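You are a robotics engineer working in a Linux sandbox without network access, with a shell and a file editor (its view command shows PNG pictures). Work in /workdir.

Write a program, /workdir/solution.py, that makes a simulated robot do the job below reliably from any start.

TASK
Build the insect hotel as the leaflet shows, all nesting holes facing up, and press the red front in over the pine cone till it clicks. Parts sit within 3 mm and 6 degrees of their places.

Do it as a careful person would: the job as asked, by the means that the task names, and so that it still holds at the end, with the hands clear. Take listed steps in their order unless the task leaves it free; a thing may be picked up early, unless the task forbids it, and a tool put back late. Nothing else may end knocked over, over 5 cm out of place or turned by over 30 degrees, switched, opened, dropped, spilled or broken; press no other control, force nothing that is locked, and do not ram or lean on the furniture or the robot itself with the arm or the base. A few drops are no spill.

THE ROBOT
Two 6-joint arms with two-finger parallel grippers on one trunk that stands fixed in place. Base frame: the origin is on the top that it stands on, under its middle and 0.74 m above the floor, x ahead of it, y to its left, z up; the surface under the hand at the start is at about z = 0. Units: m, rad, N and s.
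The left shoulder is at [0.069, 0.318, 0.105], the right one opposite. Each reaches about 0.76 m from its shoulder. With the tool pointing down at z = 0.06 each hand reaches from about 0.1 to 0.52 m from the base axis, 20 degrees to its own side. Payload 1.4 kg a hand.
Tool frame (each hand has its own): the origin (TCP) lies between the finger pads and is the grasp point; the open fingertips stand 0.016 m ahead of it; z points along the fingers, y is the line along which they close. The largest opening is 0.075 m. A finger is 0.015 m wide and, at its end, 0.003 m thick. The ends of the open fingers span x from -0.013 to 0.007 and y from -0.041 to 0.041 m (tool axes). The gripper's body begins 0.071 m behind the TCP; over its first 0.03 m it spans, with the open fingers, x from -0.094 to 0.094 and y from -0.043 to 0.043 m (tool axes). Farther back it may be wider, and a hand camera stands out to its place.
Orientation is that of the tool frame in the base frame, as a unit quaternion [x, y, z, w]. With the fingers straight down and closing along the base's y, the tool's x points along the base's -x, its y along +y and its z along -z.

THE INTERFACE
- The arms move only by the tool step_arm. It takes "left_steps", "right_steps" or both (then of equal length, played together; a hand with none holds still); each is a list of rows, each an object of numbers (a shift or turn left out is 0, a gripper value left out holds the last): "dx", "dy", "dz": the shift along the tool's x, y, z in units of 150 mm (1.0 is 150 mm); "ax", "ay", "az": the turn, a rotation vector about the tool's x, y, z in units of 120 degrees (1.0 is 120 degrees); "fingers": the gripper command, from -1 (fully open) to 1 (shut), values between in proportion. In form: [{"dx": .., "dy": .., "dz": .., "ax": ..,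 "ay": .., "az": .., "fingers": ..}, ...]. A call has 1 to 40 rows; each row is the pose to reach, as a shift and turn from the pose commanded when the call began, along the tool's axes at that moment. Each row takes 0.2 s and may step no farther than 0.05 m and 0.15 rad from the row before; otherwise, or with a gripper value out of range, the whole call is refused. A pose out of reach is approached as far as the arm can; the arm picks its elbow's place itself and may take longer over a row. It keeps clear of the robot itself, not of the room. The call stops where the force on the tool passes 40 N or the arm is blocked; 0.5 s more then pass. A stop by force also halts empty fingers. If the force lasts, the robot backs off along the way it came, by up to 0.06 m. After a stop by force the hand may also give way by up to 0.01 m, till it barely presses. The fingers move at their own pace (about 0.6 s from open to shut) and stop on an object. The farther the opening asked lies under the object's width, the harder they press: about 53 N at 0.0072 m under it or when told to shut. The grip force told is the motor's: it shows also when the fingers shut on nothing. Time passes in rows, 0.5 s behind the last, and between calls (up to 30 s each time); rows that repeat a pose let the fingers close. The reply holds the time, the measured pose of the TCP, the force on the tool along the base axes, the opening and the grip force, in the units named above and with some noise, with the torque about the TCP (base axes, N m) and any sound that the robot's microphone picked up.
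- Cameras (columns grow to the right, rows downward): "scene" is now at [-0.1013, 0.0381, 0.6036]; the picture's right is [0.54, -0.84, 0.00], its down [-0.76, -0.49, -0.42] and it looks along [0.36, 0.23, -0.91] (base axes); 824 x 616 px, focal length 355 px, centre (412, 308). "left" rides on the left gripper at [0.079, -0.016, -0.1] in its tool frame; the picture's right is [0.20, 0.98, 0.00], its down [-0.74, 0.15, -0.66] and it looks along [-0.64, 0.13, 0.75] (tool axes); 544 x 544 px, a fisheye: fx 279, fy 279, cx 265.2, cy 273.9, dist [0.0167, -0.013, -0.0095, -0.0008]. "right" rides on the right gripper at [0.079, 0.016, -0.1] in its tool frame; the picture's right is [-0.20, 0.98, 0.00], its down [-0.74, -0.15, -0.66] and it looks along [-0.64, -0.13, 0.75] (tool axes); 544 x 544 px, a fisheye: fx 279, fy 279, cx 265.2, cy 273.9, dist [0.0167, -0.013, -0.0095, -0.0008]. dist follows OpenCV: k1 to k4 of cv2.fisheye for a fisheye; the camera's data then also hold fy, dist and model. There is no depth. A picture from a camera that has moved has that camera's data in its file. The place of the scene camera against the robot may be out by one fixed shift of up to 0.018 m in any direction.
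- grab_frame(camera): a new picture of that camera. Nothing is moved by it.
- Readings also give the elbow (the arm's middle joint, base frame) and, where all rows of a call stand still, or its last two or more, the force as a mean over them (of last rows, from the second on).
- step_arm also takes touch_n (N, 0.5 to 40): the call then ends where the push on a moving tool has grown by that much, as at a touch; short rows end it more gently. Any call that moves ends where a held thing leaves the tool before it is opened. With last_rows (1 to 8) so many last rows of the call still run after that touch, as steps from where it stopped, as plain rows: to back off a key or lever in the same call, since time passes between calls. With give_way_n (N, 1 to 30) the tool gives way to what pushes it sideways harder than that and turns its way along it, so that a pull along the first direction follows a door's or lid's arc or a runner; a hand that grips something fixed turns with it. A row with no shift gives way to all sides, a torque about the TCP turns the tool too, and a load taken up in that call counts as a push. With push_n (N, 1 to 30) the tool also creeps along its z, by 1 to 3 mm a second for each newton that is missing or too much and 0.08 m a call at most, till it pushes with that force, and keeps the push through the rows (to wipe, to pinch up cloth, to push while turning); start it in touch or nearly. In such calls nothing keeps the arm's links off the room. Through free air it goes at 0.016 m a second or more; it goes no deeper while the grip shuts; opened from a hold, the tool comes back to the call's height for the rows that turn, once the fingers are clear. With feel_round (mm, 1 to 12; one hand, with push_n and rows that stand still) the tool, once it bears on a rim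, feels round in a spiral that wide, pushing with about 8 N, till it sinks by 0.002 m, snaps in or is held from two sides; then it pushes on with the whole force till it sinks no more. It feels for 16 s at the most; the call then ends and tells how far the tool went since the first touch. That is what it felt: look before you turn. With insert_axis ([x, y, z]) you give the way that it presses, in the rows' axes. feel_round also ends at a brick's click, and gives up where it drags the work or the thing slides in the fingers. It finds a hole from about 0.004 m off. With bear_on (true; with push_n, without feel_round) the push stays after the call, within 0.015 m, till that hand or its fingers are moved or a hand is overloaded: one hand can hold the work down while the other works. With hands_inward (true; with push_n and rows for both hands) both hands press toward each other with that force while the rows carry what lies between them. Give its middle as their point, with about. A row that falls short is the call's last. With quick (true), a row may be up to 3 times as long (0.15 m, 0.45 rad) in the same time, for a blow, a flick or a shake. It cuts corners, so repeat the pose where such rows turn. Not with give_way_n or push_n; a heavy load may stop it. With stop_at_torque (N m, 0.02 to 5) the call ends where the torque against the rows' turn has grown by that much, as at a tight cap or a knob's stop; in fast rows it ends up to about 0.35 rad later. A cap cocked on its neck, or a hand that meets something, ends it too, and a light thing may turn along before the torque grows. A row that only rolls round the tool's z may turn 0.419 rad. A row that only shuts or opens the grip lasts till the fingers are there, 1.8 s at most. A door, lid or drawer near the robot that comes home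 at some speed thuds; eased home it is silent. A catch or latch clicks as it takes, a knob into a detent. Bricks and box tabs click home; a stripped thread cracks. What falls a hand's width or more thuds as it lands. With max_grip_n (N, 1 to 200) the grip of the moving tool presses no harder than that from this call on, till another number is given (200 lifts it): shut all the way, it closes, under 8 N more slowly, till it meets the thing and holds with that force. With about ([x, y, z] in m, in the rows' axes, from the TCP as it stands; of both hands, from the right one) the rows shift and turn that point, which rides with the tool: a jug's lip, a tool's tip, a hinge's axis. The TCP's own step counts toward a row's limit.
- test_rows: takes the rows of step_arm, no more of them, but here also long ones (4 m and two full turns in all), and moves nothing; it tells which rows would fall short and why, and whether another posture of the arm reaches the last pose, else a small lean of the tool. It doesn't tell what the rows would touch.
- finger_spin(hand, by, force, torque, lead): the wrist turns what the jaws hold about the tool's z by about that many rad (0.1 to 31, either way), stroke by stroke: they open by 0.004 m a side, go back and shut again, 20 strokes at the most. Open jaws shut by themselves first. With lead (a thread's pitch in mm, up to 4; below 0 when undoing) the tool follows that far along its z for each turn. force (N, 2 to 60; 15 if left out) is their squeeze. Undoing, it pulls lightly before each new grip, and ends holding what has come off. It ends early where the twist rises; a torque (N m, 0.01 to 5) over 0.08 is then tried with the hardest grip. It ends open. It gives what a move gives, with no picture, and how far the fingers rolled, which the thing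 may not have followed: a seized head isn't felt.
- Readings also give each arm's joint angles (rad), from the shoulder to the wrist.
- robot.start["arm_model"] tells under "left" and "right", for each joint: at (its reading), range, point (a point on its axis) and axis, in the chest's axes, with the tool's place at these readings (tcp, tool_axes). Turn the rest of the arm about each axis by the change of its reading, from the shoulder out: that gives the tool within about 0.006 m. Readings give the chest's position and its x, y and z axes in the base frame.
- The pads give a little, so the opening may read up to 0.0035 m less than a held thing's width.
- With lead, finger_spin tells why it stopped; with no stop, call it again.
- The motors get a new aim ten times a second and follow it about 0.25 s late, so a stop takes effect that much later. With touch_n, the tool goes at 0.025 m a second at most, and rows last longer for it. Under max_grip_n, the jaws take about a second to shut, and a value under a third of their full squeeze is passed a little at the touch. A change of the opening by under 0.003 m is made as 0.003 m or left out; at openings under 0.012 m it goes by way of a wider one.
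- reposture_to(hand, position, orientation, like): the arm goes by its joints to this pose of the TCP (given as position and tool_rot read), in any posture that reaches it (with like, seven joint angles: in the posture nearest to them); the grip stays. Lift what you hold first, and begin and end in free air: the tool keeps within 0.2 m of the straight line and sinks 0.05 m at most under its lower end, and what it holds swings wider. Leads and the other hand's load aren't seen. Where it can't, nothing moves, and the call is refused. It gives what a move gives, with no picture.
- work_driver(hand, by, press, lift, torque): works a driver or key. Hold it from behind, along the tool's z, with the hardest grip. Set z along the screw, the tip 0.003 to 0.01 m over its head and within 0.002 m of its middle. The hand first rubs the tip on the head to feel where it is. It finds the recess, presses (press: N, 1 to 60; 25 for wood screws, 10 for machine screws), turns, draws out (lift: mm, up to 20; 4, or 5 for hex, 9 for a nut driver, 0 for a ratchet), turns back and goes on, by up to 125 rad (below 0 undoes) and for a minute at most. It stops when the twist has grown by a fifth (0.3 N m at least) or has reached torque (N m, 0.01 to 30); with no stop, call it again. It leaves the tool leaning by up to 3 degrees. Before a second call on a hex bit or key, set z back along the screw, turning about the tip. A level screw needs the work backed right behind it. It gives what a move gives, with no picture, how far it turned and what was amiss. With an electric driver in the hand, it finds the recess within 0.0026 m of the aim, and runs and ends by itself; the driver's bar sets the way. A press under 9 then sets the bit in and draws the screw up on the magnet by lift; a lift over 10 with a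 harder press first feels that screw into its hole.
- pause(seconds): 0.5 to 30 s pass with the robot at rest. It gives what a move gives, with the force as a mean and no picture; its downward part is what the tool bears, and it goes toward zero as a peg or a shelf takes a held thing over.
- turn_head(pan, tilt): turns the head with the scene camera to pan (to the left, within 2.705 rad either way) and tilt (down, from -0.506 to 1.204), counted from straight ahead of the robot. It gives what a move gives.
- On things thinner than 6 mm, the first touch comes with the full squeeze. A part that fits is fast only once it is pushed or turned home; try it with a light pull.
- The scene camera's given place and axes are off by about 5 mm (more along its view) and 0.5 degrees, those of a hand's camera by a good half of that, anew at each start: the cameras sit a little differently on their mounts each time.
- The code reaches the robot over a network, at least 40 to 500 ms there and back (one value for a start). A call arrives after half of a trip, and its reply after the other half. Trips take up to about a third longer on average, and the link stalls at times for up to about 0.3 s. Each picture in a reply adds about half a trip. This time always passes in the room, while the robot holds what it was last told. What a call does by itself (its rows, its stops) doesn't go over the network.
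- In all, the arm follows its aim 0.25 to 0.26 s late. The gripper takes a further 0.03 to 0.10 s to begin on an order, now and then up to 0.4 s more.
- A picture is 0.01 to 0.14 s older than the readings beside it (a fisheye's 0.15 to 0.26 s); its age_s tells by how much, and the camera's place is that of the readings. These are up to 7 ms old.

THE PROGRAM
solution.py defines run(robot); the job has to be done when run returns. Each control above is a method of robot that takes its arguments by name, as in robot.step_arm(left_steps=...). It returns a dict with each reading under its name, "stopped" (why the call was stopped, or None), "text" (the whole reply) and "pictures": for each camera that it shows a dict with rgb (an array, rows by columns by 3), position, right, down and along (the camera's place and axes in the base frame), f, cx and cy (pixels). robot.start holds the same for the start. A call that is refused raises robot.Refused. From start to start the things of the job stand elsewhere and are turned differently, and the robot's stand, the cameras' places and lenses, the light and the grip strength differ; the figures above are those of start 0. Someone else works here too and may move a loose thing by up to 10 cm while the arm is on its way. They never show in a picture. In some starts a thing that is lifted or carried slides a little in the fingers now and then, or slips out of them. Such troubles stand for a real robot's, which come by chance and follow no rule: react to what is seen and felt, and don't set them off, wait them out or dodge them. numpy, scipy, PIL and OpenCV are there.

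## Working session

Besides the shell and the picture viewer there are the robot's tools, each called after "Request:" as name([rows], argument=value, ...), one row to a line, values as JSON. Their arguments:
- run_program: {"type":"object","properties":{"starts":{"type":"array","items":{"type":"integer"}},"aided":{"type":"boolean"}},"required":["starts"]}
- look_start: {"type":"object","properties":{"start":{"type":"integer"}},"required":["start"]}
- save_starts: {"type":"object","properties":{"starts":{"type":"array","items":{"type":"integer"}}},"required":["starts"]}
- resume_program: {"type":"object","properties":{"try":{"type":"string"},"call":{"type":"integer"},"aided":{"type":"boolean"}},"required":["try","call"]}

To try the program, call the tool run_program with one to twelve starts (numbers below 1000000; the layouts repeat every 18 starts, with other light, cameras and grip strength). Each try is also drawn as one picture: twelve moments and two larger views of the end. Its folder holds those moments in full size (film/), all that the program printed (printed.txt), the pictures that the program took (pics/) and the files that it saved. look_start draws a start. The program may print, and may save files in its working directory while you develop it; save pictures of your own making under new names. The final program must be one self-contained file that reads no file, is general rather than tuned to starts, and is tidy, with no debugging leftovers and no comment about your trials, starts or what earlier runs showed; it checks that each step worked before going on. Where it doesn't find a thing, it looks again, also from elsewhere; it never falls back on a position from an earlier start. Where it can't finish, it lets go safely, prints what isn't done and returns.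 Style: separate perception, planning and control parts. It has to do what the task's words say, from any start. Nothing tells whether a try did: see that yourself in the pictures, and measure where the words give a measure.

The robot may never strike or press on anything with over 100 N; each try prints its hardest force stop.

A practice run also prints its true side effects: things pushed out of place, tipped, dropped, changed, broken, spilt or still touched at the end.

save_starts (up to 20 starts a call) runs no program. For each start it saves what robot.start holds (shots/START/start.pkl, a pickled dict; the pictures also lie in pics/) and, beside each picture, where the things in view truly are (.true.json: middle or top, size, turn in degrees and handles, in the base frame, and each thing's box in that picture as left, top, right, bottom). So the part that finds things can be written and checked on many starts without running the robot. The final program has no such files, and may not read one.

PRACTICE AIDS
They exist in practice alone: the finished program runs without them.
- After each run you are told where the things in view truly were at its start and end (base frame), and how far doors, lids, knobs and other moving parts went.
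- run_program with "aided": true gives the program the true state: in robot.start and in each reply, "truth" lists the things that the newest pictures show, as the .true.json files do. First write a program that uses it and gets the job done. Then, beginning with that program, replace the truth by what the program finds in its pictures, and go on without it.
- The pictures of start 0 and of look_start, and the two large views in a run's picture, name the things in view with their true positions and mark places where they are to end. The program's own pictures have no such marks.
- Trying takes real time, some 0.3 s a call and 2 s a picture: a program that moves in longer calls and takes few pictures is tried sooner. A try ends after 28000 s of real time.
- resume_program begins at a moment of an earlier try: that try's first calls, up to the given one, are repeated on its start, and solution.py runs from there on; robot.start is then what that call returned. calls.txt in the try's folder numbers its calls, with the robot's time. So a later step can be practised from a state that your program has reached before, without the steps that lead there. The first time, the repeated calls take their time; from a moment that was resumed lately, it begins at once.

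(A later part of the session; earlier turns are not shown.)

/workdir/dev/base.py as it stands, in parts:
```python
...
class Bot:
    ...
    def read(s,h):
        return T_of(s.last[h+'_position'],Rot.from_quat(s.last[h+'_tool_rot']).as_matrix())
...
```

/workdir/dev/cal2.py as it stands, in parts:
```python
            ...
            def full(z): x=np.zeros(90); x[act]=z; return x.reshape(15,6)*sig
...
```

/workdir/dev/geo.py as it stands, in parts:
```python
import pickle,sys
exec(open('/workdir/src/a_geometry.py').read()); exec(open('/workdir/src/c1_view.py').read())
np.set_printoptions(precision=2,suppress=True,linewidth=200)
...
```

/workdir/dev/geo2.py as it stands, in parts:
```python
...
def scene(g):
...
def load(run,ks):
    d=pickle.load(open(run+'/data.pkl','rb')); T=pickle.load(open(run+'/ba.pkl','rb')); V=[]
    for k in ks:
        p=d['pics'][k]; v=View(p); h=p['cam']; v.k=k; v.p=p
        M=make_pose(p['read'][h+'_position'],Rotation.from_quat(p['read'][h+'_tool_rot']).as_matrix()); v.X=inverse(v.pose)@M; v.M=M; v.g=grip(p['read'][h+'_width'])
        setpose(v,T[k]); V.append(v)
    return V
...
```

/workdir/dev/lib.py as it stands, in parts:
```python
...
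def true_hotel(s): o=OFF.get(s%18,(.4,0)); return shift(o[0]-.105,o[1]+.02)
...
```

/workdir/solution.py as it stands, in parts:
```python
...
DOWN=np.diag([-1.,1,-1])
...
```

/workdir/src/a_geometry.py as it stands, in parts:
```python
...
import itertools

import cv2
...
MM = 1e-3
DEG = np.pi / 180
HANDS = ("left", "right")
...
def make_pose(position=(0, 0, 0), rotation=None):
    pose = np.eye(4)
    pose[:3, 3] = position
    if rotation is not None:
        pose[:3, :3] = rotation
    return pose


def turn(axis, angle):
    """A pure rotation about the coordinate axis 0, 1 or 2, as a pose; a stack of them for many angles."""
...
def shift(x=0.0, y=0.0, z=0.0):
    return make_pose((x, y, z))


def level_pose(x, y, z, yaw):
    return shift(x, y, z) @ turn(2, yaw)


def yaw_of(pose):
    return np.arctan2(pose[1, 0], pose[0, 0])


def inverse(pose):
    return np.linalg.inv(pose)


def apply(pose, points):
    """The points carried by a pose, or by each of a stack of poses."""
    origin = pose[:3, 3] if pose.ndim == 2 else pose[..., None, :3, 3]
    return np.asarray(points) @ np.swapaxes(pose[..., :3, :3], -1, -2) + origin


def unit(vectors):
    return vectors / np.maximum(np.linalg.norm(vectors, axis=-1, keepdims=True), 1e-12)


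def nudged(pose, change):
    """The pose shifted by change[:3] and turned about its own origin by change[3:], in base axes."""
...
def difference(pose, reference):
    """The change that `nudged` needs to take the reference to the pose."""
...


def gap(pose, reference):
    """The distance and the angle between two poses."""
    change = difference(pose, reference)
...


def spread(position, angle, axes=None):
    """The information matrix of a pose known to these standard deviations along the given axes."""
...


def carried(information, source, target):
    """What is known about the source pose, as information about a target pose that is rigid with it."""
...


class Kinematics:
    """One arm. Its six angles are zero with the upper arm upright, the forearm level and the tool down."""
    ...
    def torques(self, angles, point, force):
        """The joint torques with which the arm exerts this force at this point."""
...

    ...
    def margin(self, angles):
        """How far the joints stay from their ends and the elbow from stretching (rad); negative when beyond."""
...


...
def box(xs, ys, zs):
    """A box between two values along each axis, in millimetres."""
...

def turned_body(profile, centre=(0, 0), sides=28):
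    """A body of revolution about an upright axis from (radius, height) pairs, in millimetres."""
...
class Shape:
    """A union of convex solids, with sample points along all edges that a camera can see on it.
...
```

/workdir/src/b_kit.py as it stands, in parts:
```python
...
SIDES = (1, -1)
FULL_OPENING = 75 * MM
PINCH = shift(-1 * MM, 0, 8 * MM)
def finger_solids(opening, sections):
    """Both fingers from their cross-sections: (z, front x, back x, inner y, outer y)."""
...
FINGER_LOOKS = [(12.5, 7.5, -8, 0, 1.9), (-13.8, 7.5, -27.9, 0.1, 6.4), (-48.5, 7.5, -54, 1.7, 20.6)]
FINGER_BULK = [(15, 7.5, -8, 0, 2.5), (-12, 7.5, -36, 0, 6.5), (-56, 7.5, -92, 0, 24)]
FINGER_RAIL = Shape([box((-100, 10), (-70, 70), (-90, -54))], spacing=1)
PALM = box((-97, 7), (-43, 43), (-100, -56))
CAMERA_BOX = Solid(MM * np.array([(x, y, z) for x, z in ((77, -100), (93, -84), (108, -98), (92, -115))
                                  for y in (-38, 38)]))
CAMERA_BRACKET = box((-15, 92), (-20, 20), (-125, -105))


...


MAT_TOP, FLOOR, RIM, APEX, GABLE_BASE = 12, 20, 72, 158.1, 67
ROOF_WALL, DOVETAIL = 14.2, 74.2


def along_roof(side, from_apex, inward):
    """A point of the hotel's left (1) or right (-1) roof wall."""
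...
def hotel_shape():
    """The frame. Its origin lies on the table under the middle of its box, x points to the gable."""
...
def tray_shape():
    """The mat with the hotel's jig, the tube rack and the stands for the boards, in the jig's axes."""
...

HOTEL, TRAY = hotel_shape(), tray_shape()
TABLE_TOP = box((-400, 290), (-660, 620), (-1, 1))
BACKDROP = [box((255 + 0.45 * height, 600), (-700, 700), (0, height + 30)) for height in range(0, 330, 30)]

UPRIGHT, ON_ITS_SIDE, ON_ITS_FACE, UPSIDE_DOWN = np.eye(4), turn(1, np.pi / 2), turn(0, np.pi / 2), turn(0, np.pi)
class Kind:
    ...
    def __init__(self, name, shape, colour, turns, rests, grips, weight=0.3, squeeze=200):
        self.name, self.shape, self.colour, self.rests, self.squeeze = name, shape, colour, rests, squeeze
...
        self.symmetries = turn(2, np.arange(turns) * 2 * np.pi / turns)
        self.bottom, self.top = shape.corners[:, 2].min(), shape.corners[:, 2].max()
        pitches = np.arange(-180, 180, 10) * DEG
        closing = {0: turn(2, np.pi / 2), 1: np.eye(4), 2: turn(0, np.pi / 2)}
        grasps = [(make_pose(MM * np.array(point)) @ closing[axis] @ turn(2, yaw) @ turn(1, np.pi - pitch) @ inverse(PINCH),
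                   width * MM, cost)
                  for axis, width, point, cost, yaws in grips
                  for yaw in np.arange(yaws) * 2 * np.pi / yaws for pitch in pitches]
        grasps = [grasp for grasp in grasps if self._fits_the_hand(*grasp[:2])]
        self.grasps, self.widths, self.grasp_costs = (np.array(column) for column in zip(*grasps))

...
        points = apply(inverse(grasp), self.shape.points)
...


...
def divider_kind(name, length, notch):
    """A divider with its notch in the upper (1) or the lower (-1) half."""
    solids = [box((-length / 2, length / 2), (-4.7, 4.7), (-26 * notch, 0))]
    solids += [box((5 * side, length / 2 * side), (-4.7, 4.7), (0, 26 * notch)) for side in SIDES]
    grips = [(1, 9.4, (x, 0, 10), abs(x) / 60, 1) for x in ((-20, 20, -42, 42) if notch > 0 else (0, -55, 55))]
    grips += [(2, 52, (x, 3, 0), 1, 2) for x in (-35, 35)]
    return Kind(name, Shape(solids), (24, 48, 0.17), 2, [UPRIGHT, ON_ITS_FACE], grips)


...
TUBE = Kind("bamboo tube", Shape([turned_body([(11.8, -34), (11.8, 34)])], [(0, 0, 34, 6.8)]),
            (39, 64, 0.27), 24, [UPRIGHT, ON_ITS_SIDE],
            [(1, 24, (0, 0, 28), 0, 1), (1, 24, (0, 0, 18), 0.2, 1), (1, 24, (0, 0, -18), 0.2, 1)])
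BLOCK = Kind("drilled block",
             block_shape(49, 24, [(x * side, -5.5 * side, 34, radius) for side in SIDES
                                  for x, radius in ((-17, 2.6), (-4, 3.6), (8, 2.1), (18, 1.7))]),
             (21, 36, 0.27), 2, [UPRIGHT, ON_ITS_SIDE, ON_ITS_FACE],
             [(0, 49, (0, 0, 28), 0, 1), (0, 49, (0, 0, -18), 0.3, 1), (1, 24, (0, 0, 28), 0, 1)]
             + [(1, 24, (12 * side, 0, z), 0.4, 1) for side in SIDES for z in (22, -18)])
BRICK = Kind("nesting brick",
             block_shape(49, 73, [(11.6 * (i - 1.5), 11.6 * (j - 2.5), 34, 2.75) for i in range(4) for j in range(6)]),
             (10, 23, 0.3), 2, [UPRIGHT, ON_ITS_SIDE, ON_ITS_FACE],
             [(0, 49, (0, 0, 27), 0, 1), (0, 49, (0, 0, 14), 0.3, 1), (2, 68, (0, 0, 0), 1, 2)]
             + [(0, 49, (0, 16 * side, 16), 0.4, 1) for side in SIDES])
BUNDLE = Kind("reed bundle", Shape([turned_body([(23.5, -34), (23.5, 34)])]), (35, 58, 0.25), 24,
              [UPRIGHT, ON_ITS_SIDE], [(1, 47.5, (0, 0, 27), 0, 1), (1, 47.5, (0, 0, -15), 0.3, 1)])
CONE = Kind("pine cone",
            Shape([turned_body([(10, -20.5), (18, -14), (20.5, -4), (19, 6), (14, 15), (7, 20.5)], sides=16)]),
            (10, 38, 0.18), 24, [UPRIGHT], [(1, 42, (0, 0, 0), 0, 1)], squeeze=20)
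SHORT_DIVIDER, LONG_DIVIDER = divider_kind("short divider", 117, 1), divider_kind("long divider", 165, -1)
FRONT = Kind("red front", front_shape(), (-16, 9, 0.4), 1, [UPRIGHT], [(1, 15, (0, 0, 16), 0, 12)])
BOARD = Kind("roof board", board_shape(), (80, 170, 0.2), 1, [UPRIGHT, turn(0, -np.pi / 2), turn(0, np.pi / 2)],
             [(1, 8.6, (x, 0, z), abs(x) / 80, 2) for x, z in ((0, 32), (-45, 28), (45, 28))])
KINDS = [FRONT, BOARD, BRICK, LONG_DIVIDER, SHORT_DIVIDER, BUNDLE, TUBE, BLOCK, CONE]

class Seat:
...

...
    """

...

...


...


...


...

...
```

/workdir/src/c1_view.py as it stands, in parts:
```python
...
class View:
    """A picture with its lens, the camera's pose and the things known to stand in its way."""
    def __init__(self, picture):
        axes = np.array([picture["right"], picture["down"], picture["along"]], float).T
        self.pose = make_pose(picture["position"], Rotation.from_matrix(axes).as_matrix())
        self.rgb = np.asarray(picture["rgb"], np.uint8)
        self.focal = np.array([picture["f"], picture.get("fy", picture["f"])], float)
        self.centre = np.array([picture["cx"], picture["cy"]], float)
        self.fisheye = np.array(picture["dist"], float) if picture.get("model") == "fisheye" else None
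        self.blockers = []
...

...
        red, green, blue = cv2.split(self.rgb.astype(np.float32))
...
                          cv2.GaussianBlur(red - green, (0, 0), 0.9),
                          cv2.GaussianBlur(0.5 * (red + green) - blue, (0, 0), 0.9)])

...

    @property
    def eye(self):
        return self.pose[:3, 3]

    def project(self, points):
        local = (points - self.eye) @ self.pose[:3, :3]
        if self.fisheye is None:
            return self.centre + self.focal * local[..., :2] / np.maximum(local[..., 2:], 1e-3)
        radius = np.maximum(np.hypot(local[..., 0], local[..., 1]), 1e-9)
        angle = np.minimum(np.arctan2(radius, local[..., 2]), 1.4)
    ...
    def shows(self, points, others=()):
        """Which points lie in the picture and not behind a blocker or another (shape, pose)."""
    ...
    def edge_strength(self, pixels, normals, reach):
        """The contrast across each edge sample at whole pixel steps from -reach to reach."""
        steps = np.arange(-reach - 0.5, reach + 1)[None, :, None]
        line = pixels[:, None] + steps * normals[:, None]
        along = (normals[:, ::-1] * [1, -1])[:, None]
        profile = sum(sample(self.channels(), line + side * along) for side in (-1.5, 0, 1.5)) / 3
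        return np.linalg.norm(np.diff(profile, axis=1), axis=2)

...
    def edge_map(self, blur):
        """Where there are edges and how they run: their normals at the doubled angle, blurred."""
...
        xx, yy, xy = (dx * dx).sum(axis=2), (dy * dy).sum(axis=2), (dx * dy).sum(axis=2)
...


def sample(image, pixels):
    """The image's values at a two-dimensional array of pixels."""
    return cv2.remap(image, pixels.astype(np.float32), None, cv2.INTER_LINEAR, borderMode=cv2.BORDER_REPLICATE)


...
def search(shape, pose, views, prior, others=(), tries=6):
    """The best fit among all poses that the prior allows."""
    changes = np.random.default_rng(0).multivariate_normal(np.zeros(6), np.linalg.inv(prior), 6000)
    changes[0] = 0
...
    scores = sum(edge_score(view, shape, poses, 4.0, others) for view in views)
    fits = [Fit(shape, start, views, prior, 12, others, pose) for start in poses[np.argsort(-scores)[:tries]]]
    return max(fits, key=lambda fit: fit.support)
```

```bash
cd /workdir && python - <<'EOF'
s=open('src/b_kit.py').read()
s=s.replace('''if self._fits_the_hand(grasp[0])]''','''if self._fits_the_hand(*grasp[:2])]''')
s=s.replace('''    def _fits_the_hand(self, grasp):
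        points = apply(inverse(grasp), self.shape.points)
        return min(solid.distance(points).min() for solid in (PALM, CAMERA_BOX)) > 8 * MM
''','''    def _fits_the_hand(self, grasp, width):
        points = apply(inverse(grasp), self.shape.points)
        return (min(solid.distance(points).min() for solid in (PALM, CAMERA_BOX)) > 8 * MM
                and gripper_shape(round(width + 2 * MM, 3)).distance(points).min() > 0)
''')
s=s.replace('''
MAT_TOP, FLOOR''','''

@functools.lru_cache(maxsize=None)
def gripper_shape(opening):
    """What of the gripper stands in the way of its own camera."""
    return Shape(finger_solids(opening, FINGER_BULK) + [box((-100, 10), (-70, 70), (-200, -54))], spacing=1)


MAT_TOP, FLOOR''')
s=s.replace('''WOOD = (20, 40, 0.25)
''','').replace('Shape(solids), WOOD,','Shape(solids), (24, 48, 0.17),').replace('WOOD, 2,','(21, 36, 0.27), 2,').replace('(42, 62, 0.3)','(39, 64, 0.27)').replace('(8, 21, 0.3)','(10, 23, 0.3)').replace('(36, 60, 0.25)','(35, 58, 0.25)').replace('(10, 36, 0.2)','(10, 38, 0.18)').replace('(-12, 9, 0.45)','(-16, 9, 0.4)').replace('(0, 31), (-45','(0, 32), (-45')
s+='''

class Seat:
    """A part's place in the hotel and the way into it.

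    The fits are tighter than the arm is exact, so each way in leads a corner of the part (`lead`,
    in the part's axes) into the opening and then slides it along walls or neighbours, against which
    the soft arm gives way. A step of `way` is that corner's shift in x and y, its height over the
    rim, and the part's lean toward x and y and its turn, in degrees. The part ends `depth` under
    the rim; where the fingers find no room it may be let go up to `drop` higher.
    """

    def __init__(self, kind, x, y, way, lead=None, yaw=0, depth=RIM - FLOOR, drop=0):
        self.kind, self.depth, self.drop = kind, depth * MM, drop * MM
        self.lead = make_pose(MM * np.array(lead)) if lead else shift(z=kind.bottom)
        self.pose = level_pose(x * MM, y * MM, (RIM - depth) * MM - self.lead[2, 3], yaw * DEG)
        self.way = np.array([self.step(*step) for step in way])
        self.above = shift(z=20 * MM) @ self.way[0]

    def step(self, x, y, height, lean_x=0, lean_y=0, yaw=0):
        change = [x * MM, y * MM, height * MM + self.depth, -lean_y * DEG, lean_x * DEG, yaw * DEG]
        return self.pose @ nudged(self.lead, change) @ inverse(self.lead)


def divider_seat(kind, length, yaw):
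    """One end feels for its groove, then the other."""
    way = [(7, 0, 4, -5), (7, 0, -4, -5), (-5, 0, -4, -5), (-6, 6, -4, -5), (-6, -6, -4, -5), (-6, 0, -4, -5),
           (-6, 0, -5, 1), (-6, 0, -5, 1, 0, 3), (-6, 0, -5, 1, 0, -3), (-5, 0, -6, 1), (-2, 0, -16)]
    return Seat(kind, 0, 0, way, (-length / 2, 0, -26), yaw)


def corner_tube_seat(far, left):
    way = [(-2.5 * far, -12 * left, 5), (-2.5 * far, -12 * left, -12), (2 * far, -12 * left, -12),
           (3 * far, 4 * left, -14)]
    return Seat(TUBE, -29.85 + 12.55 * far, 41.85 + 24.75 * left, way, drop=20)


def block_seat(place):
    """Each block but the first comes in along the one before it."""
    aside = -5 if place else 5
    way = [(3, 5, 4, -8), (3, aside, 4, -8), (3, aside, -3.5, -8), (-7, aside, -3.5, -8), (-5, aside, -14), (-2, -4, -14)]
    return Seat(BLOCK, -29.85, -66.6 + 24.5 * place, way, (-24.5, 0, -34), drop=20)


def board_seat(side):
    """The board finds the roof wall and the ridge post, then its key slides over into the groove."""
    eave = -side
    way = [(4 * eave, 6, 4, 8 * eave), (-5 * eave, -6, 4, 8 * eave), (-5 * eave, -6, -4, 8 * eave),
           (9 * eave, -6, -4, 8 * eave), (6 * eave, -6, -8), (0, -3, -16)]
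    return Seat(BOARD, *along_roof(side, DOVETAIL, -4.5), way, (13 * eave, -11, -31.5), -90 + 45 * side)


SEATS = [
    divider_seat(SHORT_DIVIDER, 117, 0),
    divider_seat(LONG_DIVIDER, 165, 90),
    *[corner_tube_seat(far, left) for left in SIDES for far in SIDES],
    Seat(TUBE, -42.4, 41.85, [(12.5, 0, 5), (12.5, 0, -12), (-4, 0, -14)], drop=20),
    Seat(TUBE, -17.3, 41.85, [(13, 0, 5), (-5, 0, 5), (-4, 0, -14)], drop=20),
    *[block_seat(place) for place in range(3)],
    Seat(BRICK, 29.85, 41.85, [(3, -3, 4, -8, 6), (3, -3, -3.5, -8, 6), (-7, 7, -3.5, -8, 6), (-5, 5, -14)],
         (-24.5, 36.5, -34), drop=20),
    Seat(BUNDLE, 29.85, -29.4, [(3, -5, 4, -8), (3, -5, -3.5, -8), (-6, -5, -3.5, -8), (-5, -5, -14), (0, 4, -14)],
         (-23.5, 0, -34), drop=20),
    Seat(TUBE, 17.3, -66.6, [(3, -6, 5), (3, 3, 5), (3, 3, -12), (-4, -4, -14)], drop=20),
    Seat(TUBE, 42.4, -66.6, [(6, -6, 5), (-5, 5, 5), (-5, 5, -12), (0, -4, -14)], drop=20),
    Seat(CONE, 93, 0, [(0, 0, 5), (0, 0, -14)], drop=22),
    Seat(FRONT, 96.4, 0, [(-4, 0, 4, 6), (-4, 0, -3.5, 6), (7, 0, -3.5, 6), (7, 0, -4, 2, 0, 2), (7, 0, -5, 0, 0, -2),
                          (4, 0, -7)], (41, 0, -3), depth=6),
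    board_seat(1),
    board_seat(-1),
]
'''
open('src/b_kit.py','w').write(s)
s=open('src/a_geometry.py').read()
s=s.replace('import itertools\n','import functools\nimport itertools\n')
open('src/a_geometry.py','w').write(s)

s=open('src/c1_view.py').read()
a=s.index('        self._edge_maps = {}'); b=s.index('    @property\n    def eye')
s=s[:a]+'''        self.white = np.full(3, 180.0)

    @functools.lru_cache(maxsize=4)
    def channels(self):
        """Brightness and two colour differences."""
        red, green, blue = cv2.split(self.rgb.astype(np.float32))
        return cv2.merge([cv2.GaussianBlur(0.3 * red + 0.5 * green + 0.2 * blue, (0, 0), 0.6),
                          cv2.GaussianBlur(red - green, (0, 0), 0.9),
                          cv2.GaussianBlur(0.5 * (red + green) - blue, (0, 0), 0.9)])

    @functools.lru_cache(maxsize=16)
    def coloured(self, colour):
        """A mask of the pixels that have this colour, with the table taken as white."""
        balanced = cv2.GaussianBlur((self.rgb / self.white).astype(np.float32), (0, 0), 1.0)
        hue, saturation, value = cv2.split(cv2.cvtColor(balanced, cv2.COLOR_RGB2HSV))
        lowest, highest, palest = colour
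        return (((hue - lowest) % 360 <= highest - lowest) & (saturation >= palest) & (value > 0.06)).astype(np.uint8)

'''+s[b:]
s=s.replace('sample(self.channels, line','sample(self.channels(), line')
a=s.index('    def edge_map(self, blur)'); b=s.index('def sample(')
s=s[:a]+'''    @functools.lru_cache(maxsize=3)
    def edge_map(self, blur):
        """Where there are edges and how they run: their normals at the doubled angle, blurred."""
        dy, dx = np.gradient(self.channels(), axis=(0, 1))
        xx, yy, xy = (dx * dx).sum(axis=2), (dy * dy).sum(axis=2), (dx * dy).sum(axis=2)
        return cv2.GaussianBlur(np.dstack([xx - yy, 2 * xy]) / (xx + yy + 100.0)[..., None], (0, 0), blur)


'''+s[b:]
a=s.index('    poses = np.tile(pose, (len(changes)'); b=s.index('    scores = sum(edge_score')
s=s[:a]+'    poses = nudged(pose, changes)\n'+s[b:]
open('src/c1_view.py','w').write(s)
EOF
cat > src/c2_calibration.py <<'EOF'


class Calibration:
    """Where an arm's tool and camera truly are for given joint readings, learnt from views of known shapes.

    Each link may be out by a small shift and turn, and the joints bend under the arm's weight.
    """

    MASSES = np.array([1.24, 0.85, 0.85, 0.6])
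    UNEXPLAINED = np.diag([0.3 * MM] * 3 + [0.0015] * 3) ** 2

    def __init__(self, kinematics, mount):
        self.kinematics, self.mount = kinematics, mount
        links = np.tile([2 * MM] * 3 + [0.01] * 3, (7, 1))
        links[0, :3] = 12 * MM, 12 * MM, 4 * MM
        for joint, (axis, _) in enumerate(Kinematics.AXES):
            links[joint, 3 + axis] = 0.015 if joint < 3 else 0.035
        self.prior = np.diag(np.concatenate([links.ravel(), [1e-4, 0.003, 0.003, 0.015, 0.015, 1e-4]]) ** -2.0)
        self.information = self.prior
        self.errors = np.zeros(48)
        self.links = kinematics.links
        self.sightings = []

    def _weight_torques(self, angles):
        frames = self.kinematics.frames(angles)
        joints = frames[..., :3, 3]
        centres = np.stack([joints[..., pair, :].mean(axis=-2) for pair in ([1, 2], [2, 3], [4, 5], [5, 6])], axis=-2)
        borne = self.MASSES * (np.arange(4) >= np.array([0, 0, 1, 2, 3, 4])[:, None])
        levers = borne @ centres - borne.sum(axis=1, keepdims=True) * joints[..., :6, :]
        return np.sum(np.cross(levers, [0, 0, -9.81]) * self.kinematics.axes(frames), axis=-1)

    def frames(self, angles):
        return self.kinematics.frames(angles + self.errors[42:] * self._weight_torques(angles), self.links)

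    def tool(self, angles):
        return self.frames(angles)[..., -1, :, :]

    def camera(self, angles):
        return self.tool(angles) @ self.mount

    def angles(self, tool, rounds=4):
        """The readings at which the tool truly has this pose, or each of a stack; NaN if there are none."""
        ideal = angles = self.kinematics.angles(tool)
        for _ in range(rounds):
            angles = angles + ideal - self.kinematics.angles(self.tool(angles))
        return angles

    def _jacobian(self, angles):
        """How the camera's pose changes with each of the errors."""
        frames = self.frames(angles)
        levers = (frames[-1] @ self.mount)[:3, 3] - frames[:, :3, 3]
        columns = []
        for frame, lever in zip(frames, levers):
            axes = frame[:3, :3].T
            columns += [np.hstack([axes, 0 * axes]), np.hstack([np.cross(axes, lever), axes])]
        axes = self.kinematics.axes(frames) * self._weight_torques(angles)[:, None]
        return np.vstack(columns + [np.hstack([np.cross(axes, levers[:6]), axes])]).T

    def certainty(self, angles):
        """The information about the camera's pose at these readings."""
        jacobian = self._jacobian(angles)
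        return np.linalg.inv(jacobian @ np.linalg.solve(self.information, jacobian.T) + 9 * self.UNEXPLAINED)

    def learn(self, angles, camera, information):
        """Takes in one measured pose of the camera and solves for the errors anew."""
        self.sightings.append((angles, camera, information @ np.linalg.inv(np.eye(6) + self.UNEXPLAINED @ information)))
        for _ in range(3 if len(self.sightings) < 10 else 1):
            self.information, pull = self.prior.copy(), -self.prior @ self.errors
            for angles, camera, weight in self.sightings:
                miss, jacobian = difference(camera, self.camera(angles)), self._jacobian(angles)
                if len(self.sightings) > 6:
                    weight = weight / max(1.0, np.sqrt(miss @ weight @ miss / 16))
                self.information += jacobian.T @ weight @ jacobian
                pull += jacobian.T @ weight @ miss
            self.errors = self.errors + np.linalg.solve(self.information, pull)
            self.links = self.kinematics.links @ nudged(np.eye(4), self.errors[:42].reshape(7, 6))
EOF
cat > src/d1_room.py <<'EOF'


# =============================================================================
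# Planning
# =============================================================================

class Mishap(Exception):
    """A step can't be done or didn't work."""


class Obstacles:
    """Height maps of all that stands on the table, each grown sideways by one of RADII (millimetres)."""

    RADII = (1, 4, 9, 14, 45)
    CORNER, SIZE = np.array([-450, -1000]), np.array([1400, 2000])

    def __init__(self, bodies):
        outlines = []
        for corners in bodies:
            cells = (corners[:, :2] / MM - self.CORNER).round().astype(np.int32)
            outlines.append((int(np.ceil(corners[:, 2].max() / MM - 0.2)), cv2.convexHull(cells)))
        self.maps = [np.zeros(self.SIZE[::-1], np.int16) for _ in self.RADII]
        for height, outline in sorted(outlines, key=lambda item: item[0]):
            for heights, radius in zip(self.maps, self.RADII):
                cv2.fillConvexPoly(heights, outline, height)
                cv2.polylines(heights, [outline], True, height, 2 * radius)

    def height(self, points, level):
        cells = np.clip((points[..., :2] / MM - self.CORNER + 0.5).astype(np.int32), 0, self.SIZE - 1)
        return self.maps[level][cells[..., 1], cells[..., 0]] * MM

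    def headroom(self, points, level):
        """How far each row of points can sink before it comes within that level's radius of something."""
        return (points[..., 2] - self.height(points, level)).min(axis=-1) - self.RADII[level] * MM


def surface_points(solids, spacing):
    """The solids' corners and further points all over them."""
    shares = np.array([(i, j, 16 - i - j) for i in range(17) for j in range(17 - i)]) / 16
    points = np.vstack([solid.corners for solid in solids]
                       + [shares @ solid.corners[face] for solid in solids for face in solid.hull.simplices])
    return points[np.unique((points / spacing).round(), axis=0, return_index=True)[1]]


FINGER_PROBES = [surface_points(finger_solids(20 * MM, FINGER_BULK[:2]), 5 * MM),
                 surface_points(finger_solids(20 * MM, FINGER_BULK[1:]), 13 * MM)]
BODY_PROBES = surface_points([PALM, CAMERA_BOX, CAMERA_BRACKET, *FINGER_RAIL.solids], 25 * MM)


def headroom(frames, openings, obstacles, generous=False):
    """For a stack of postures, how far the arm could sink before it comes too near to an obstacle."""
    tools, joints = frames[:, -1], frames[..., :3, 3]
    links = [joints[:, a] + share * (joints[:, b] - joints[:, a]) for a, b in ((1, 2), (2, 3), (3, 4))
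             for share in (0.5, 0.75, 1)][2:]
    links += [joints[:, 4] + 55 * MM * side * frames[:, 4, :3, 0] for side in SIDES]
    rooms = [obstacles.headroom(np.stack(links, axis=1), 4), obstacles.headroom(apply(tools, BODY_PROBES), 2 + generous)]
    outward = tools[:, None, :3, 1] * np.reshape(openings / 2 - 10 * MM, (-1, 1, 1))
    for level, probes in enumerate(FINGER_PROBES):
        rooms.append(obstacles.headroom(apply(tools, probes) + np.sign(probes[:, 1:2]) * outward, level + generous))
    return np.min(rooms, axis=0)


class Router:
    """Finds a way through free air for one arm, with what it holds, as a list of postures."""

    def __init__(self, arm, obstacles):
        self.arm, self.obstacles = arm, obstacles
        self.load = arm.held and apply(arm.grip, surface_points(arm.held.kind.shape.solids, 10 * MM))

    def route(self, start, goal):
        ends = [[end] + [via for via in self._raised(end) if self._is_free(end, via, [end])][:4] for end in (start, goal)]
        for first, second in sorted(itertools.product(*ends),
                                    key=lambda vias: np.abs(np.diff([start, *vias, goal], axis=0)).max(axis=1).sum()):
            if self._is_free(first, second, [start, goal]):
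                return [first] * (first is not start) + [second] * (second is not goal) + [goal]
        raise Mishap("no free way for the arm")

    def _raised(self, posture):
        """Postures that have the tool higher up than this one."""
        tool, across = self.arm.model.tool(posture), np.array([np.sin(posture[0]), -np.cos(posture[0]), 0])
        vias = []
        for height in (0.05, 0.11, 0.17):
            options = self.arm.model.angles(nudged(tool, [[0, 0, height, *(lean * across)] for lean in np.arange(0, 0.8, 0.1)]))
            vias += list(options[self.arm.kinematics.margin(options) > 0.03][:1])
        vias += [posture - change for change in ([0, 0.3, 0, 0, 0, 0], [0, 0.2, 0.3, -0.3, 0, 0], [0, 0.3, 0.4, 0, 0, 0])]
        return [via for via in vias if self.arm.kinematics.margin(via) > 0.01]

    def _headroom(self, frames, generous):
        room = headroom(frames, self.arm.opening, self.obstacles, generous)
        if self.load is not None:
            room = np.minimum(room, self.obstacles.headroom(apply(frames[:, -1], self.load), 3 if generous else 1))
        return room

    def _is_free(self, first, second, ends):
        """Near the ends the way may be as tight as they are; elsewhere it has to be roomy."""
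        frames = self.arm.model.frames(np.linspace(first, second, 3 + int(np.abs(second - first).max() / 0.03)))
        ends = self.arm.model.frames(np.array(ends))
        distance, angle = np.transpose([gap(frames[:, -1], end[-1]) for end in ends], (1, 0, 2))
        away = (distance + 0.05 * angle).min(axis=0) > 85 * MM
        return (self._headroom(frames, False).min() >= min(2 * MM, self._headroom(ends, False).min() - 0.5 * MM)
                and (not away.any() or self._headroom(frames[away], True).min() > 8 * MM))


def viewpoints(arm, point, distances, obstacles):
    """Free postures from which the hand's camera sees the point past the fingers, and the camera's places."""
    random = np.random.default_rng(0)
    cameras = np.tile(np.eye(4), (12000, 1, 1))
    cameras[:, :3, :3] = Rotation.random(len(cameras), random_state=0).as_matrix()
    sight = cameras[:, :3, :3] @ arm.model.mount[:3, :3].T @ unit(np.array([-0.2, 0, 1]))
    cameras[:, :3, 3] = point - sight * random.uniform(*distances, (len(cameras), 1))
    postures = arm.model.angles(cameras[sight[:, 2] < -0.35] @ inverse(arm.model.mount), 1)
    postures = postures[(arm.kinematics.margin(postures) > 0.1) & (np.abs(postures[:, 4]) < 1.0)]
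    frames = arm.model.frames(postures)
    free = headroom(frames, arm.opening, obstacles, True) > 25 * MM
    free &= apply(frames[:, -1], np.vstack([BODY_PROBES, PINCH[:3, 3]]))[..., 2].min(axis=1, initial=1) > 125 * MM
    return postures[free], (frames[free, -1] @ arm.model.mount)[:, :3, 3]


def spread_out(points, first, count):
    """The indices of so many points that lie far from each other, beginning with the given one."""
    chosen = [first]
    while len(chosen) < min(count, len(points)):
        chosen.append(np.linalg.norm(points[:, None] - points[chosen], axis=2).min(axis=1).argmax())
    return chosen
EOF
cat > src/e_control.py <<'EOF'


# =============================================================================
# Control
# =============================================================================

class Arm:
    """One arm: its readings, its moves and what it holds (`held`, at the pose `grip` in the tool's axes)."""

    STIFFNESS = np.array([80.0, 80.0, 80.0, 10.0, 10.0, 10.0])

    def __init__(self, robot, hand):
        self.robot, self.hand, self.reply = robot, hand, robot.start
        self.kinematics = Kinematics(hand, robot.start)
        self.model = Calibration(self.kinematics, inverse(self.reading) @ View(self.picture()).pose)
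        self.rest = np.array([1.3 if hand == "left" else -1.3, -0.1, 0, -0.15, 0, 0])
        self.aim, self.aim_is_known = self.angles, False
        self.trim = np.zeros(6)
        self.held = self.grip = None
        self.sounds = []

    @property
    def reading(self):
        return make_pose(self.reply[self.hand + "_position"],
                         Rotation.from_quat(self.reply[self.hand + "_tool_rot"]).as_matrix())

    @property
    def angles(self):
        return self.kinematics.angles(self.reading)

    @property
    def tool(self):
        return self.model.tool(self.angles)

    @property
    def opening(self):
        return self.reply[self.hand + "_width"]

    def picture(self):
        return self.robot.grab_frame(camera=self.hand)["pictures"][self.hand]

    def _play(self, postures, opening=None, **options):
        """Commands one posture a row. Tells whether the robot went through all of them."""
        postures = np.clip(postures, self.kinematics.limits[0] + 0.01, self.kinematics.limits[1] - 0.01)
        for first in range(0, len(postures), 40):
            part = postures[first:first + 40]
            changes = difference(inverse(self.kinematics.tool(self.aim)) @ self.kinematics.tool(part), np.eye(4))
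            rows = [dict(zip(("dx", "dy", "dz", "ax", "ay", "az"), row))
                    for row in (changes / np.repeat([0.15, 120 * DEG], 3)).tolist()]
            if opening is not None:
                rows[0]["fingers"] = float(np.clip(1 - 2 * opening / FULL_OPENING, -1, 1))
            self.reply = self.robot.step_arm(**{self.hand + "_steps": rows}, **options)
            self.aim = part[-1]
            trace_call(self, len(rows))  # dev
            if self.reply["stopped"] or any("out of reach" in key for key in self.reply):
                self.aim, self.aim_is_known = self.angles, False
                return False
        return True

    def confirm_aim(self):
        """After a stop the commanded pose is only roughly known: sets it anew. For free air only."""
        if not self.aim_is_known:
            pose = self.kinematics.tool(self.aim)
            with contextlib.suppress(self.robot.Refused):
                self.reply = self.robot.reposture_to(
                    hand=self.hand, position=pose[:3, 3].tolist(), like=self.reply[self.hand + "_joint angles"],
                    orientation=Rotation.from_matrix(pose[:3, :3]).as_quat().tolist())
                self.aim_is_known = True

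    def exertion(self, angles, point, force):
        """How far beyond these angles the soft joints must be commanded to exert the force at the point."""
        return self.kinematics.torques(angles, point, force) / self.STIFFNESS

    def _sag(self, angles):
        if not self.held:
            return np.zeros(6)
        return self.exertion(angles, (self.kinematics.tool(angles) @ self.grip)[:3, 3], [0, 0, self.held.kind.weight])

    def swing(self, postures, opening=None):
        """Goes briskly from posture to posture, easing in and out at each."""
        self.trim = np.zeros(6)
        rows = [self.aim]
        for posture in postures:
            start, end = rows[-1], posture + self._sag(posture)
            tools = self.kinematics.tool(np.linspace(start, end, 21))
            distance, angle = gap(tools[1:], tools[:-1])
            count = 2 + int(20 * np.pi / 2 * max(distance.max() / 0.045, angle.max() / 0.14))
            rows += [start + (end - start) * (1 - np.cos(np.pi * (row + 1) / count)) / 2 for row in range(count)]
        return self._play(np.array(rows[1:] + rows[-1:]), opening)

    def glide(self, tools, pace=3 * MM, opening=None):
        """Takes the tool slowly along straight lines through these true poses, by `pace` a row."""
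        rows = [self.aim]
        for tool in tools:
            if self.kinematics.margin(self.model.angles(tool)) < -0.02:
                raise Mishap("a pose is out of reach")
            start = self.model.tool(rows[-1] - self.trim - self._sag(rows[-1]))
            distance, angle = gap(tool, start)
            count = 1 + int(max(distance, 0.08 * angle) / pace)
            postures = self.model.angles(nudged(start, np.outer(np.arange(1, count + 1) / count, difference(tool, start))))
            rows += [posture + self.trim + self._sag(posture) for posture in postures]
        return self._play(np.array(rows[1:] + rows[-1:]), opening)

    def settle(self, tool, point, tolerance):
        """Corrects the command until a point (in the tool's axes) is within tolerance of where this pose puts it."""
        wanted = self.model.angles(tool)
        for _ in range(3):
            if np.linalg.norm(apply(self.tool, point) - apply(tool, point)) < tolerance:
                return
            correction = np.clip(0.7 * (wanted - self.angles), -0.02, 0.02)
            self.trim = self.trim + correction
            self._play(np.array([self.aim + correction] * 2))

    def open(self, opening):
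        self._play(np.array([self.aim] * 3), opening)

    def shut(self, squeeze=200):
        self._play(np.array([self.aim] * 4), 0.0, max_grip_n=squeeze)

    def bear_down(self, angles, point, forces):
        """From these angles pushes the point (in the tool's axes) with each force in turn, without leaning the tool."""
        point = apply(self.kinematics.tool(angles), point)
        rows = [self.aim]
        for force in forces:
            end = angles + self.exertion(angles, point, force)
            rows += list(np.linspace(rows[-1], end, 2 + int(np.abs(end - rows[-1]).max() / 0.025))[1:])
        return self._play(np.array(rows[1:] + rows[-1:]))
EOF
sed -i 's/^import functools/import contextlib\nimport functools/' src/a_geometry.py
sed -i 's/rests, grips, squeeze=200):/rests, grips, weight=0.3, squeeze=200):/; s/        self.round = turns > 2/        self.weight, self.round = weight, turns > 2/' src/b_kit.py
```

```text
(no output)
```

```bash
cd /workdir && cat > src/c3_scene.py <<'EOF'


class Thing:
    """One part. `seat` is set once it sits in the hotel, `ends_known` once it is clear which end has the holes."""

    def __init__(self, kind, pose):
        self.kind, self.pose = kind, pose
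        self.seat = None
        self.ends_known = not len(kind.shape.holes)

    @property
    def position(self):
        return self.pose[:3, 3]


class Scene:
    """All that is known about what stands where."""

    ROBOT = [box((-130, 30), (-32, 32), (0, 750)), turned_body([(50, 0), (50, 60)])]
    ROBOT += [solid for y in (-300, 300) for solid in (turned_body([(48, 0), (48, 140)], (60, y)),
                                                       box((22, 98), (y - 102, y + 102), (0, 8)))]

    def __init__(self, hotel):
        self.jig = self.hotel = hotel
        self.robot = np.eye(4)
        self.things = []

    def shapes(self, without=None):
        return [(HOTEL, self.hotel)] + [(thing.kind.shape, thing.pose) for thing in self.things if thing is not without]

    def bodies(self, without=None):
        """The corners of each convex body that an arm must keep off."""
        groups = [(self.ROBOT, self.robot), (TRAY.solids + BACKDROP, self.jig)]
        groups += [(shape.solids, pose) for shape, pose in self.shapes(without)]
        return [apply(pose, solid.corners) for solids, pose in groups for solid in solids]

    def off_the_mat(self, points):
        """How far the points lie beside the mat; negative over it."""
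        local, corners = apply(inverse(self.jig), points)[..., :2], TRAY.solids[0].corners[:, :2]
        return np.maximum(corners.min(axis=0) - local, local - corners.max(axis=0)).max(axis=-1)

    def ground(self, points):
        return np.where(self.off_the_mat(points) < 0, MAT_TOP * MM, 0.0)

    def missing(self, kind):
        return sum(seat.kind is kind for seat in SEATS) - sum(thing.kind is kind for thing in self.things)


def grid(xs, ys, step):
    """Points at z = 0 that fill a rectangle."""
    return np.stack(np.meshgrid(np.arange(*xs, step), np.arange(*ys, step), [0.0]), axis=-1).reshape(-1, 3)


def table_colours(view, points):
    """The colours with which these points of the table show."""
    pixels = view.project(points[view.shows(points)]).astype(int)
    return view.rgb[pixels[:, 1], pixels[:, 0]].astype(float)


def white_of(colours):
    """The bare table's colour, from samples of which some lie in shadow or on other things."""
    colours = colours[colours.min(axis=1) >= np.percentile(colours.min(axis=1), 40)] + 1
    return np.median(colours / colours[:, 1:2], axis=0) * np.median(colours[:, 1])


def find_hotel(view):
    """The hotel's pose on the table as the scene camera shows it, or None."""
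    view.white = white_of(table_colours(view, grid((0.05, 0.16), (-0.2, 0.2), 0.01)))
    places = grid((0.15, 0.55), (-0.5, 0.5), 0.01)
    inside = grid((-0.06, 0.1), (-0.08, 0.09), 0.02) + [0, 0, 0.045]
    wooden = sample(view.coloured(HOTEL_COLOUR), view.project(places[:, None] + inside)).mean(axis=1)
    for _ in range(4):
        place = places[(wooden >= wooden.max() - 0.03) & (np.linalg.norm(places - places[wooden.argmax()], axis=1) < 0.08)]
        fit = search(HOTEL, make_pose(place.mean(axis=0)), [view], spread((0.02, 0.02, 0.01), (0.01, 0.01, 0.12)), tries=10)
        if fit.support > 0.5:
            return level_pose(*fit.pose[:2, 3], 0, yaw_of(fit.pose))
        wooden[np.linalg.norm(places - place.mean(axis=0), axis=1) < 0.1] = 0
    return None


def find_mount(views, opening, mount):
    """A hand camera's pose in the tool's axes, from where the fingers show in its views."""
    views = [copy.copy(view) for view in views]
    for view in views:
        view.pose, view.blockers = mount, [(FINGER_RAIL, np.eye(4), 0.0)]
    fingers = Shape(finger_solids(opening, FINGER_LOOKS), spacing=2 * MM)
    return inverse(search(fingers, np.eye(4), views, spread(3 * MM, 0.005), tries=4).pose) @ mount


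def arm_blockers(arm):
    """The parts of an arm, as things that stand in a camera's way."""
    frames = arm.model.frames(arm.angles)
    blockers = [(gripper_shape(round(arm.opening, 3)), frames[-1], 1.5 * MM)]
    return blockers + [(shape, frames[joint], 5 * MM) for joint, shape in ARM_LINKS]
EOF
python - <<'EOF'
s=open('src/b_kit.py').read()
s=s.replace('''CAMERA_BRACKET = box((-15, 92), (-20, 20), (-125, -105))
''','''CAMERA_BRACKET = box((-15, 92), (-20, 20), (-125, -105))
ARM_LINKS = [(joint, Shape([box(*sizes)], spacing=1)) for joint, sizes in (
    (1, ((-60, 35), (-48, 48), (-105, 35))), (2, ((-32, 32), (-45, 45), (-264, 35))),
    (3, ((-275, 35), (-42, 42), (-45, 35))), (4, ((-90, 45), (-35, 35), (-35, 74))))]
''')
s=s.replace('''HOTEL, TRAY = hotel_shape(), tray_shape()
''','''HOTEL, TRAY = hotel_shape(), tray_shape()
HOTEL_IN_JIG = Shape(HOTEL.solids + TRAY.solids, spacing=4 * MM)
HOTEL_COLOUR = (29, 47, 0.22)
''')
open('src/b_kit.py','w').write(s)
EOF
sed -i 's/^import functools/import copy\nimport functools/' src/a_geometry.py
cat > src/f_job.py <<'EOF'


# =============================================================================
# The job
# =============================================================================

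class Workshop:
    """The robot at its table: moves the arms through free air and keeps the scene up to date."""

    def __init__(self, robot):
        self.robot = robot
        self.arms = [Arm(robot, hand) for hand in HANDS]
        self.scene = None
        self.table_colours = {}

    def other(self, arm):
        return self.arms[arm is self.arms[0]]

    def obstacles(self, without=None):
        return Obstacles(self.scene.bodies(without))

    def travel(self, arm, posture, opening=None):
        """Takes the arm to a posture through free air, after the other one has made room."""
        if posture is not arm.rest:
            self.park(self.other(arm))
        arm.confirm_aim()
        if not arm.swing(Router(arm, self.obstacles(arm.held)).route(arm.angles, posture), opening):
            raise Mishap(f"the {arm.hand} arm was stopped on its way")

    def park(self, arm):
        if np.abs(arm.angles - arm.rest).max() > 0.1:
            self.travel(arm, arm.rest)

    def get_ready(self):
        """Clears the view, finds the hotel and measures both arms against it. Returns the views taken."""
        for arm in self.arms:
            arm.swing([arm.aim - [0, 0.3, 0, 0, 0, 0], arm.rest], FULL_OPENING)
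            arm.confirm_aim()
        for pan in (None, 0.0, 0.6, -0.6):
            if pan is not None:
                self.robot.turn_head(pan=pan, tilt=1.05)
            hotel = find_hotel(View(self.robot.grab_frame(camera="scene")["pictures"]["scene"]))
            if hotel is not None:
                break
        else:
            raise Mishap("the hotel's frame isn't to be seen")
        self.scene = Scene(hotel)
        log("hotel", hotel)  # dev
        views = [view for arm in self.arms for view in self.calibrate(arm)]
        self.scene.robot = make_pose(np.mean([arm.model.errors[:3] for arm in self.arms], axis=0) * [1, 1, 0])
        return views

    def calibrate(self, arm):
        middle = apply(self.scene.hotel, [0.02, 0, 0.05])
        postures, eyes = viewpoints(arm, middle, (0.19, 0.27), self.obstacles())
        chosen = spread_out(postures * [2, 1, 1, 1, 1.5, 0.7], np.argmax(eyes[:, 2] - 0.1 * np.abs(postures[:, 4:]).sum(axis=1)), 8)
        views = []
        for index in chosen[:1] + sorted(chosen[1:], key=lambda index: postures[index, 5]):
            self.travel(arm, postures[index])
            views.append(self.hand_view(arm))
            self.take_bearings(arm, views[-1], HOTEL_IN_JIG if arm.model.sightings else HOTEL, self.scene.hotel)
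        if len(arm.model.sightings) < 4:
            raise Mishap(f"the {arm.hand} hand's camera doesn't find the hotel")
        arm.model.mount = find_mount(views[:4], arm.opening, arm.model.mount)
        arm.model.solve()
        log("mount", arm.model.mount, arm.model.errors * 1e3)  # dev
        for view in views:
            view.pose = arm.model.camera(view.angles)
        return views

    def take_bearings(self, arm, view, shape, pose):
        """Lets the arm's calibration learn from where a shape of known pose shows in the view."""
        prior = carried(arm.model.certainty(view.angles), view.pose, pose)
        others = self.scene.shapes()[shape is not TRAY:]
        if len(arm.model.sightings) < 8:
            fit = search(shape, pose, [view], prior, others)
        else:
            fit = Fit(shape, pose, [view], prior, 12, others)
        log("bearings", arm.hand, fit.support, fit.count, difference(pose @ inverse(fit.pose) @ arm.tool, arm.tool) * 1e3)  # dev
        if fit.support > 0.55 and fit.count > 60:
            arm.model.learn(view.angles, pose @ inverse(fit.pose) @ view.pose, carried(fit.information, pose, view.pose))
            view.pose = arm.model.camera(view.angles)

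    def hand_view(self, arm):
        view = View(arm.picture())
        view.angles = arm.angles
        view.pose = arm.model.camera(view.angles)
        return self._prepared(view, arm.hand)

    def scene_view(self):
        view = self._prepared(View(self.robot.grab_frame(camera="scene")["pictures"]["scene"]), "scene")
        fit = search(HOTEL_IN_JIG, self.scene.jig, [view], spread(12 * MM, 0.01), tries=3)
        view.pose = self.scene.jig @ inverse(fit.pose) @ view.pose
        return view

    def _prepared(self, view, camera):
        view.blockers = [blocker for arm in self.arms for blocker in arm_blockers(arm)]
        points = apply(self.scene.jig, grid((-0.2, 0.2), (-0.55, 0.55), 0.015))
        colours = table_colours(view, points[self.scene.off_the_mat(points) > 0.025])
        colours = self.table_colours[camera] = np.vstack([colours, self.table_colours.get(camera, view.white)])[:2000]
        view.white = white_of(colours)
        keep_view(view, camera)  # dev
        return view


def run(robot):
    shop = Workshop(robot)
    shop.get_ready()
    shop.park(shop.arms[1])
    shop.scene_view()
    for y in (-0.45, -0.22, 0.22, 0.45):
        for x in (-0.12, 0.12):
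            point = apply(shop.scene.jig, [x, y, 0.03])
            arm = shop.arms[int(point[1] < 0)]
            postures, eyes = viewpoints(arm, point, (0.22, 0.3), shop.obstacles())
            log("survey", point, len(postures))
            if len(postures):
                shop.travel(arm, postures[np.argmax(unit(eyes - point)[:, 2] - 0.05 * np.abs(postures[:, 4:]).sum(axis=1))])
                shop.take_bearings(arm, shop.hand_view(arm), TRAY, shop.scene.jig)
    for arm in shop.arms[:1]:
        for pitch in (0.0, 0.5):
            T = shop.scene.hotel @ shift(0, 0.085, 0.088) @ turn(1, np.pi - pitch) @ shift(-0.0075 * (pitch > 0), 0, -0.016)
            if arm.kinematics.margin(arm.model.angles(T)) < 0.05:
                continue
            shop.travel(arm, arm.model.angles(T), 0.0)
            log("above", difference(arm.tool, T) * 1e3)
            for dz in (-0.008, -0.024):
                arm.glide([shift(z=dz) @ T])
                log("tip", difference(arm.tool, shift(z=dz) @ T) * 1e3, apply(inverse(shop.scene.hotel) @ arm.tool, [[0.0075, 0, 0.016], [-0.007, 0, 0.016]]).ravel() * 1e3)
            arm.glide([T])
EOF
python - <<'EOF'
s=open('src/c2_calibration.py').read()
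s=s.replace('''        """Takes in one measured pose of the camera and solves for the errors anew."""''','''        """Takes in one measured pose of the camera."""''')
s=s.replace('''        for _ in range(3 if len''','''        self.solve()

    def solve(self):
        for _ in range(3 if len''')
open('src/c2_calibration.py','w').write(s)
EOF
cat > dev/hooks.py <<'EOF'

import pickle,time,os,traceback
_T0=time.time(); _S=dict(calls=0,views=[],truth={},last=None,n=0)
def _fmt(a):
    if isinstance(a,np.ndarray) and a.shape==(4,4):
        z=a[:3,2]; return '<%.1f %.1f %.1f yaw%.1f lean%.1f,%.1f%s>'%(*(a[:3,3]*1e3),np.degrees(yaw_of(a)),*np.degrees(np.arcsin(np.clip(z[:2],-1,1))),'' if z[2]>.3 else ' LYING' if z[2]>-.3 else ' DOWN')
    if isinstance(a,np.ndarray): return '['+' '.join(('%.1f' if abs(a).max(initial=0)>3.2 else '%.2f')%x for x in a.ravel())+']'
    return '%.3g'%a if isinstance(a,(float,np.floating)) else str(a)
def log(*a):
    with open('log.txt','a') as f: print('%4d %4.0f'%(_S['calls'],time.time()-_T0),*map(_fmt,a),file=f)
def trace_call(arm,n):
    r=arm.reply; x=[f'{k}: {v}' for k,v in r.items() if v and not k.startswith(('left_','right_','chest','head','time','text','truth','pictures'))]
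    if x: log('  !',arm.hand,n,*x)
def keep_view(view,cam):
    view.n=_S['n']; _S['n']+=1; view.cam=cam; view.truth=_S['last'].get('truth'); view.call=_S['calls']; _S['views'].append(view); flush_views(18 if view.n<19 else 1)
def flush_views(keep=0):
    os.makedirs('views',exist_ok=True)
    while len(_S['views'])>keep:
        v=_S['views'].pop(0); d=dict(v.__dict__); d['blockers']=[([s.corners for s in b[0].solids],b[1],b[2]) for b in v.blockers]; d['rgb']=cv2.imencode('.png',v.rgb)[1]; pickle.dump(d,open('views/%03d.pkl'%v.n,'wb'))
class _Rec:
    def __init__(s,r): s.r=r; s.start=r.start; s.Refused=r.Refused
    def __getattr__(s,n):
        def f(**k):
            _S['calls']+=1; r=getattr(s.r,n)(**k); _S['last']=r; return r
        return f
_run=run
def run(robot):
    try: _run(_Rec(robot))
    except BaseException: log(traceback.format_exc()); raise
    finally:
        import resource; flush_views(); log('end cpu',time.process_time(),'MB',resource.getrusage(0).ru_maxrss//1024)
EOF
cat > dev/build.sh <<'EOF'
#!/bin/bash
# build.sh [final]
cd /workdir
if [ "$1" = final ]; then cat src/*.py | grep -v '# dev$' > solution.py; else cat src/*.py dev/hooks.py $1 > solution.py; fi
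python -c "compile(open('solution.py').read(),'solution.py','exec')"
EOF
chmod +x dev/build.sh; dev/build.sh; env | grep -i thread; python - <<'EOF'
import sys; sys.path.insert(0,'dev')
import time; t=time.time()
from lib import *
print(time.time()-t,[len(k.grasps) for k in KINDS],[len(p) for p in FINGER_PROBES],len(BODY_PROBES))
for s in range(18):
    st=pickle.load(open(f'shots/{s}/start.pkl','rb')); t=time.time(); H=find_hotel(View(st['pictures']['scene'])); print(s,H is not None and difference(H,true_hotel(s))[[0,1,5]]*1e3,'%.1f'%(time.time()-t),end='; ')
class R:
    start=st
    def grab_frame(s,camera): return st
w=Workshop(R()); w.scene=Scene(true_hotel(0)); t=time.time(); o=w.obstacles(); print('\nobst',time.time()-t)
for a in w.arms:
    t=time.time(); P,E=viewpoints(a,apply(w.scene.hotel,[.02,0,.05]),(.19,.27),o); print(len(P),time.time()-t); t=time.time(); print(Router(a,o).route(a.rest,P[0]),time.time()-t)
EOF
```

```text
0.949174165725708 [162, 90, 181, 170, 213, 63, 102, 210, 36] [180, 124] 137
0 [-7.82  6.62  0.83] 0.4; 1 [-0.54 -2.59  3.63] 0.3; 2 [-6.85  0.43 -2.82] 0.3; 3 [-12.9   -9.93  -4.2 ] 0.3; 4 [-9.16 -1.2  -5.44] 0.3; 5 [-10.21  -2.84   4.22] 0.3; 6 [ 12.05   7.67 -12.36] 0.3; 7 [ 7.47 -7.86  9.83] 0.4; 8 [ 4.29 -7.76 -7.26] 0.3; 9 [ 1.27  1.84 -3.21] 0.3; 10 [9.96 7.04 5.72] 0.3; 11 [ 5.1  16.59  3.18] 0.3; 12 [ 6.89 15.79 -2.87] 0.3; 13 [ 7.84  0.94 -1.3 ] 0.4; 14 [12.95  9.61 -3.87] 0.4; 15 [-10.2   -7.8    9.98] 0.3; 16 [-1.82 11.72  3.61] 0.3; 17 [-2.08 -2.3  -4.  ] 0.3; 
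obst 0.01752448081970215
176 0.02566981315612793
[array([ 0.88, -0.3 ,  0.57, -0.25,  0.62,  0.04])] 0.02323460578918457
107 0.022526979446411133
[array([ 1.4 ,  0.43, -0.33, -0.74,  0.52,  1.06])] 0.027606487274169922
```

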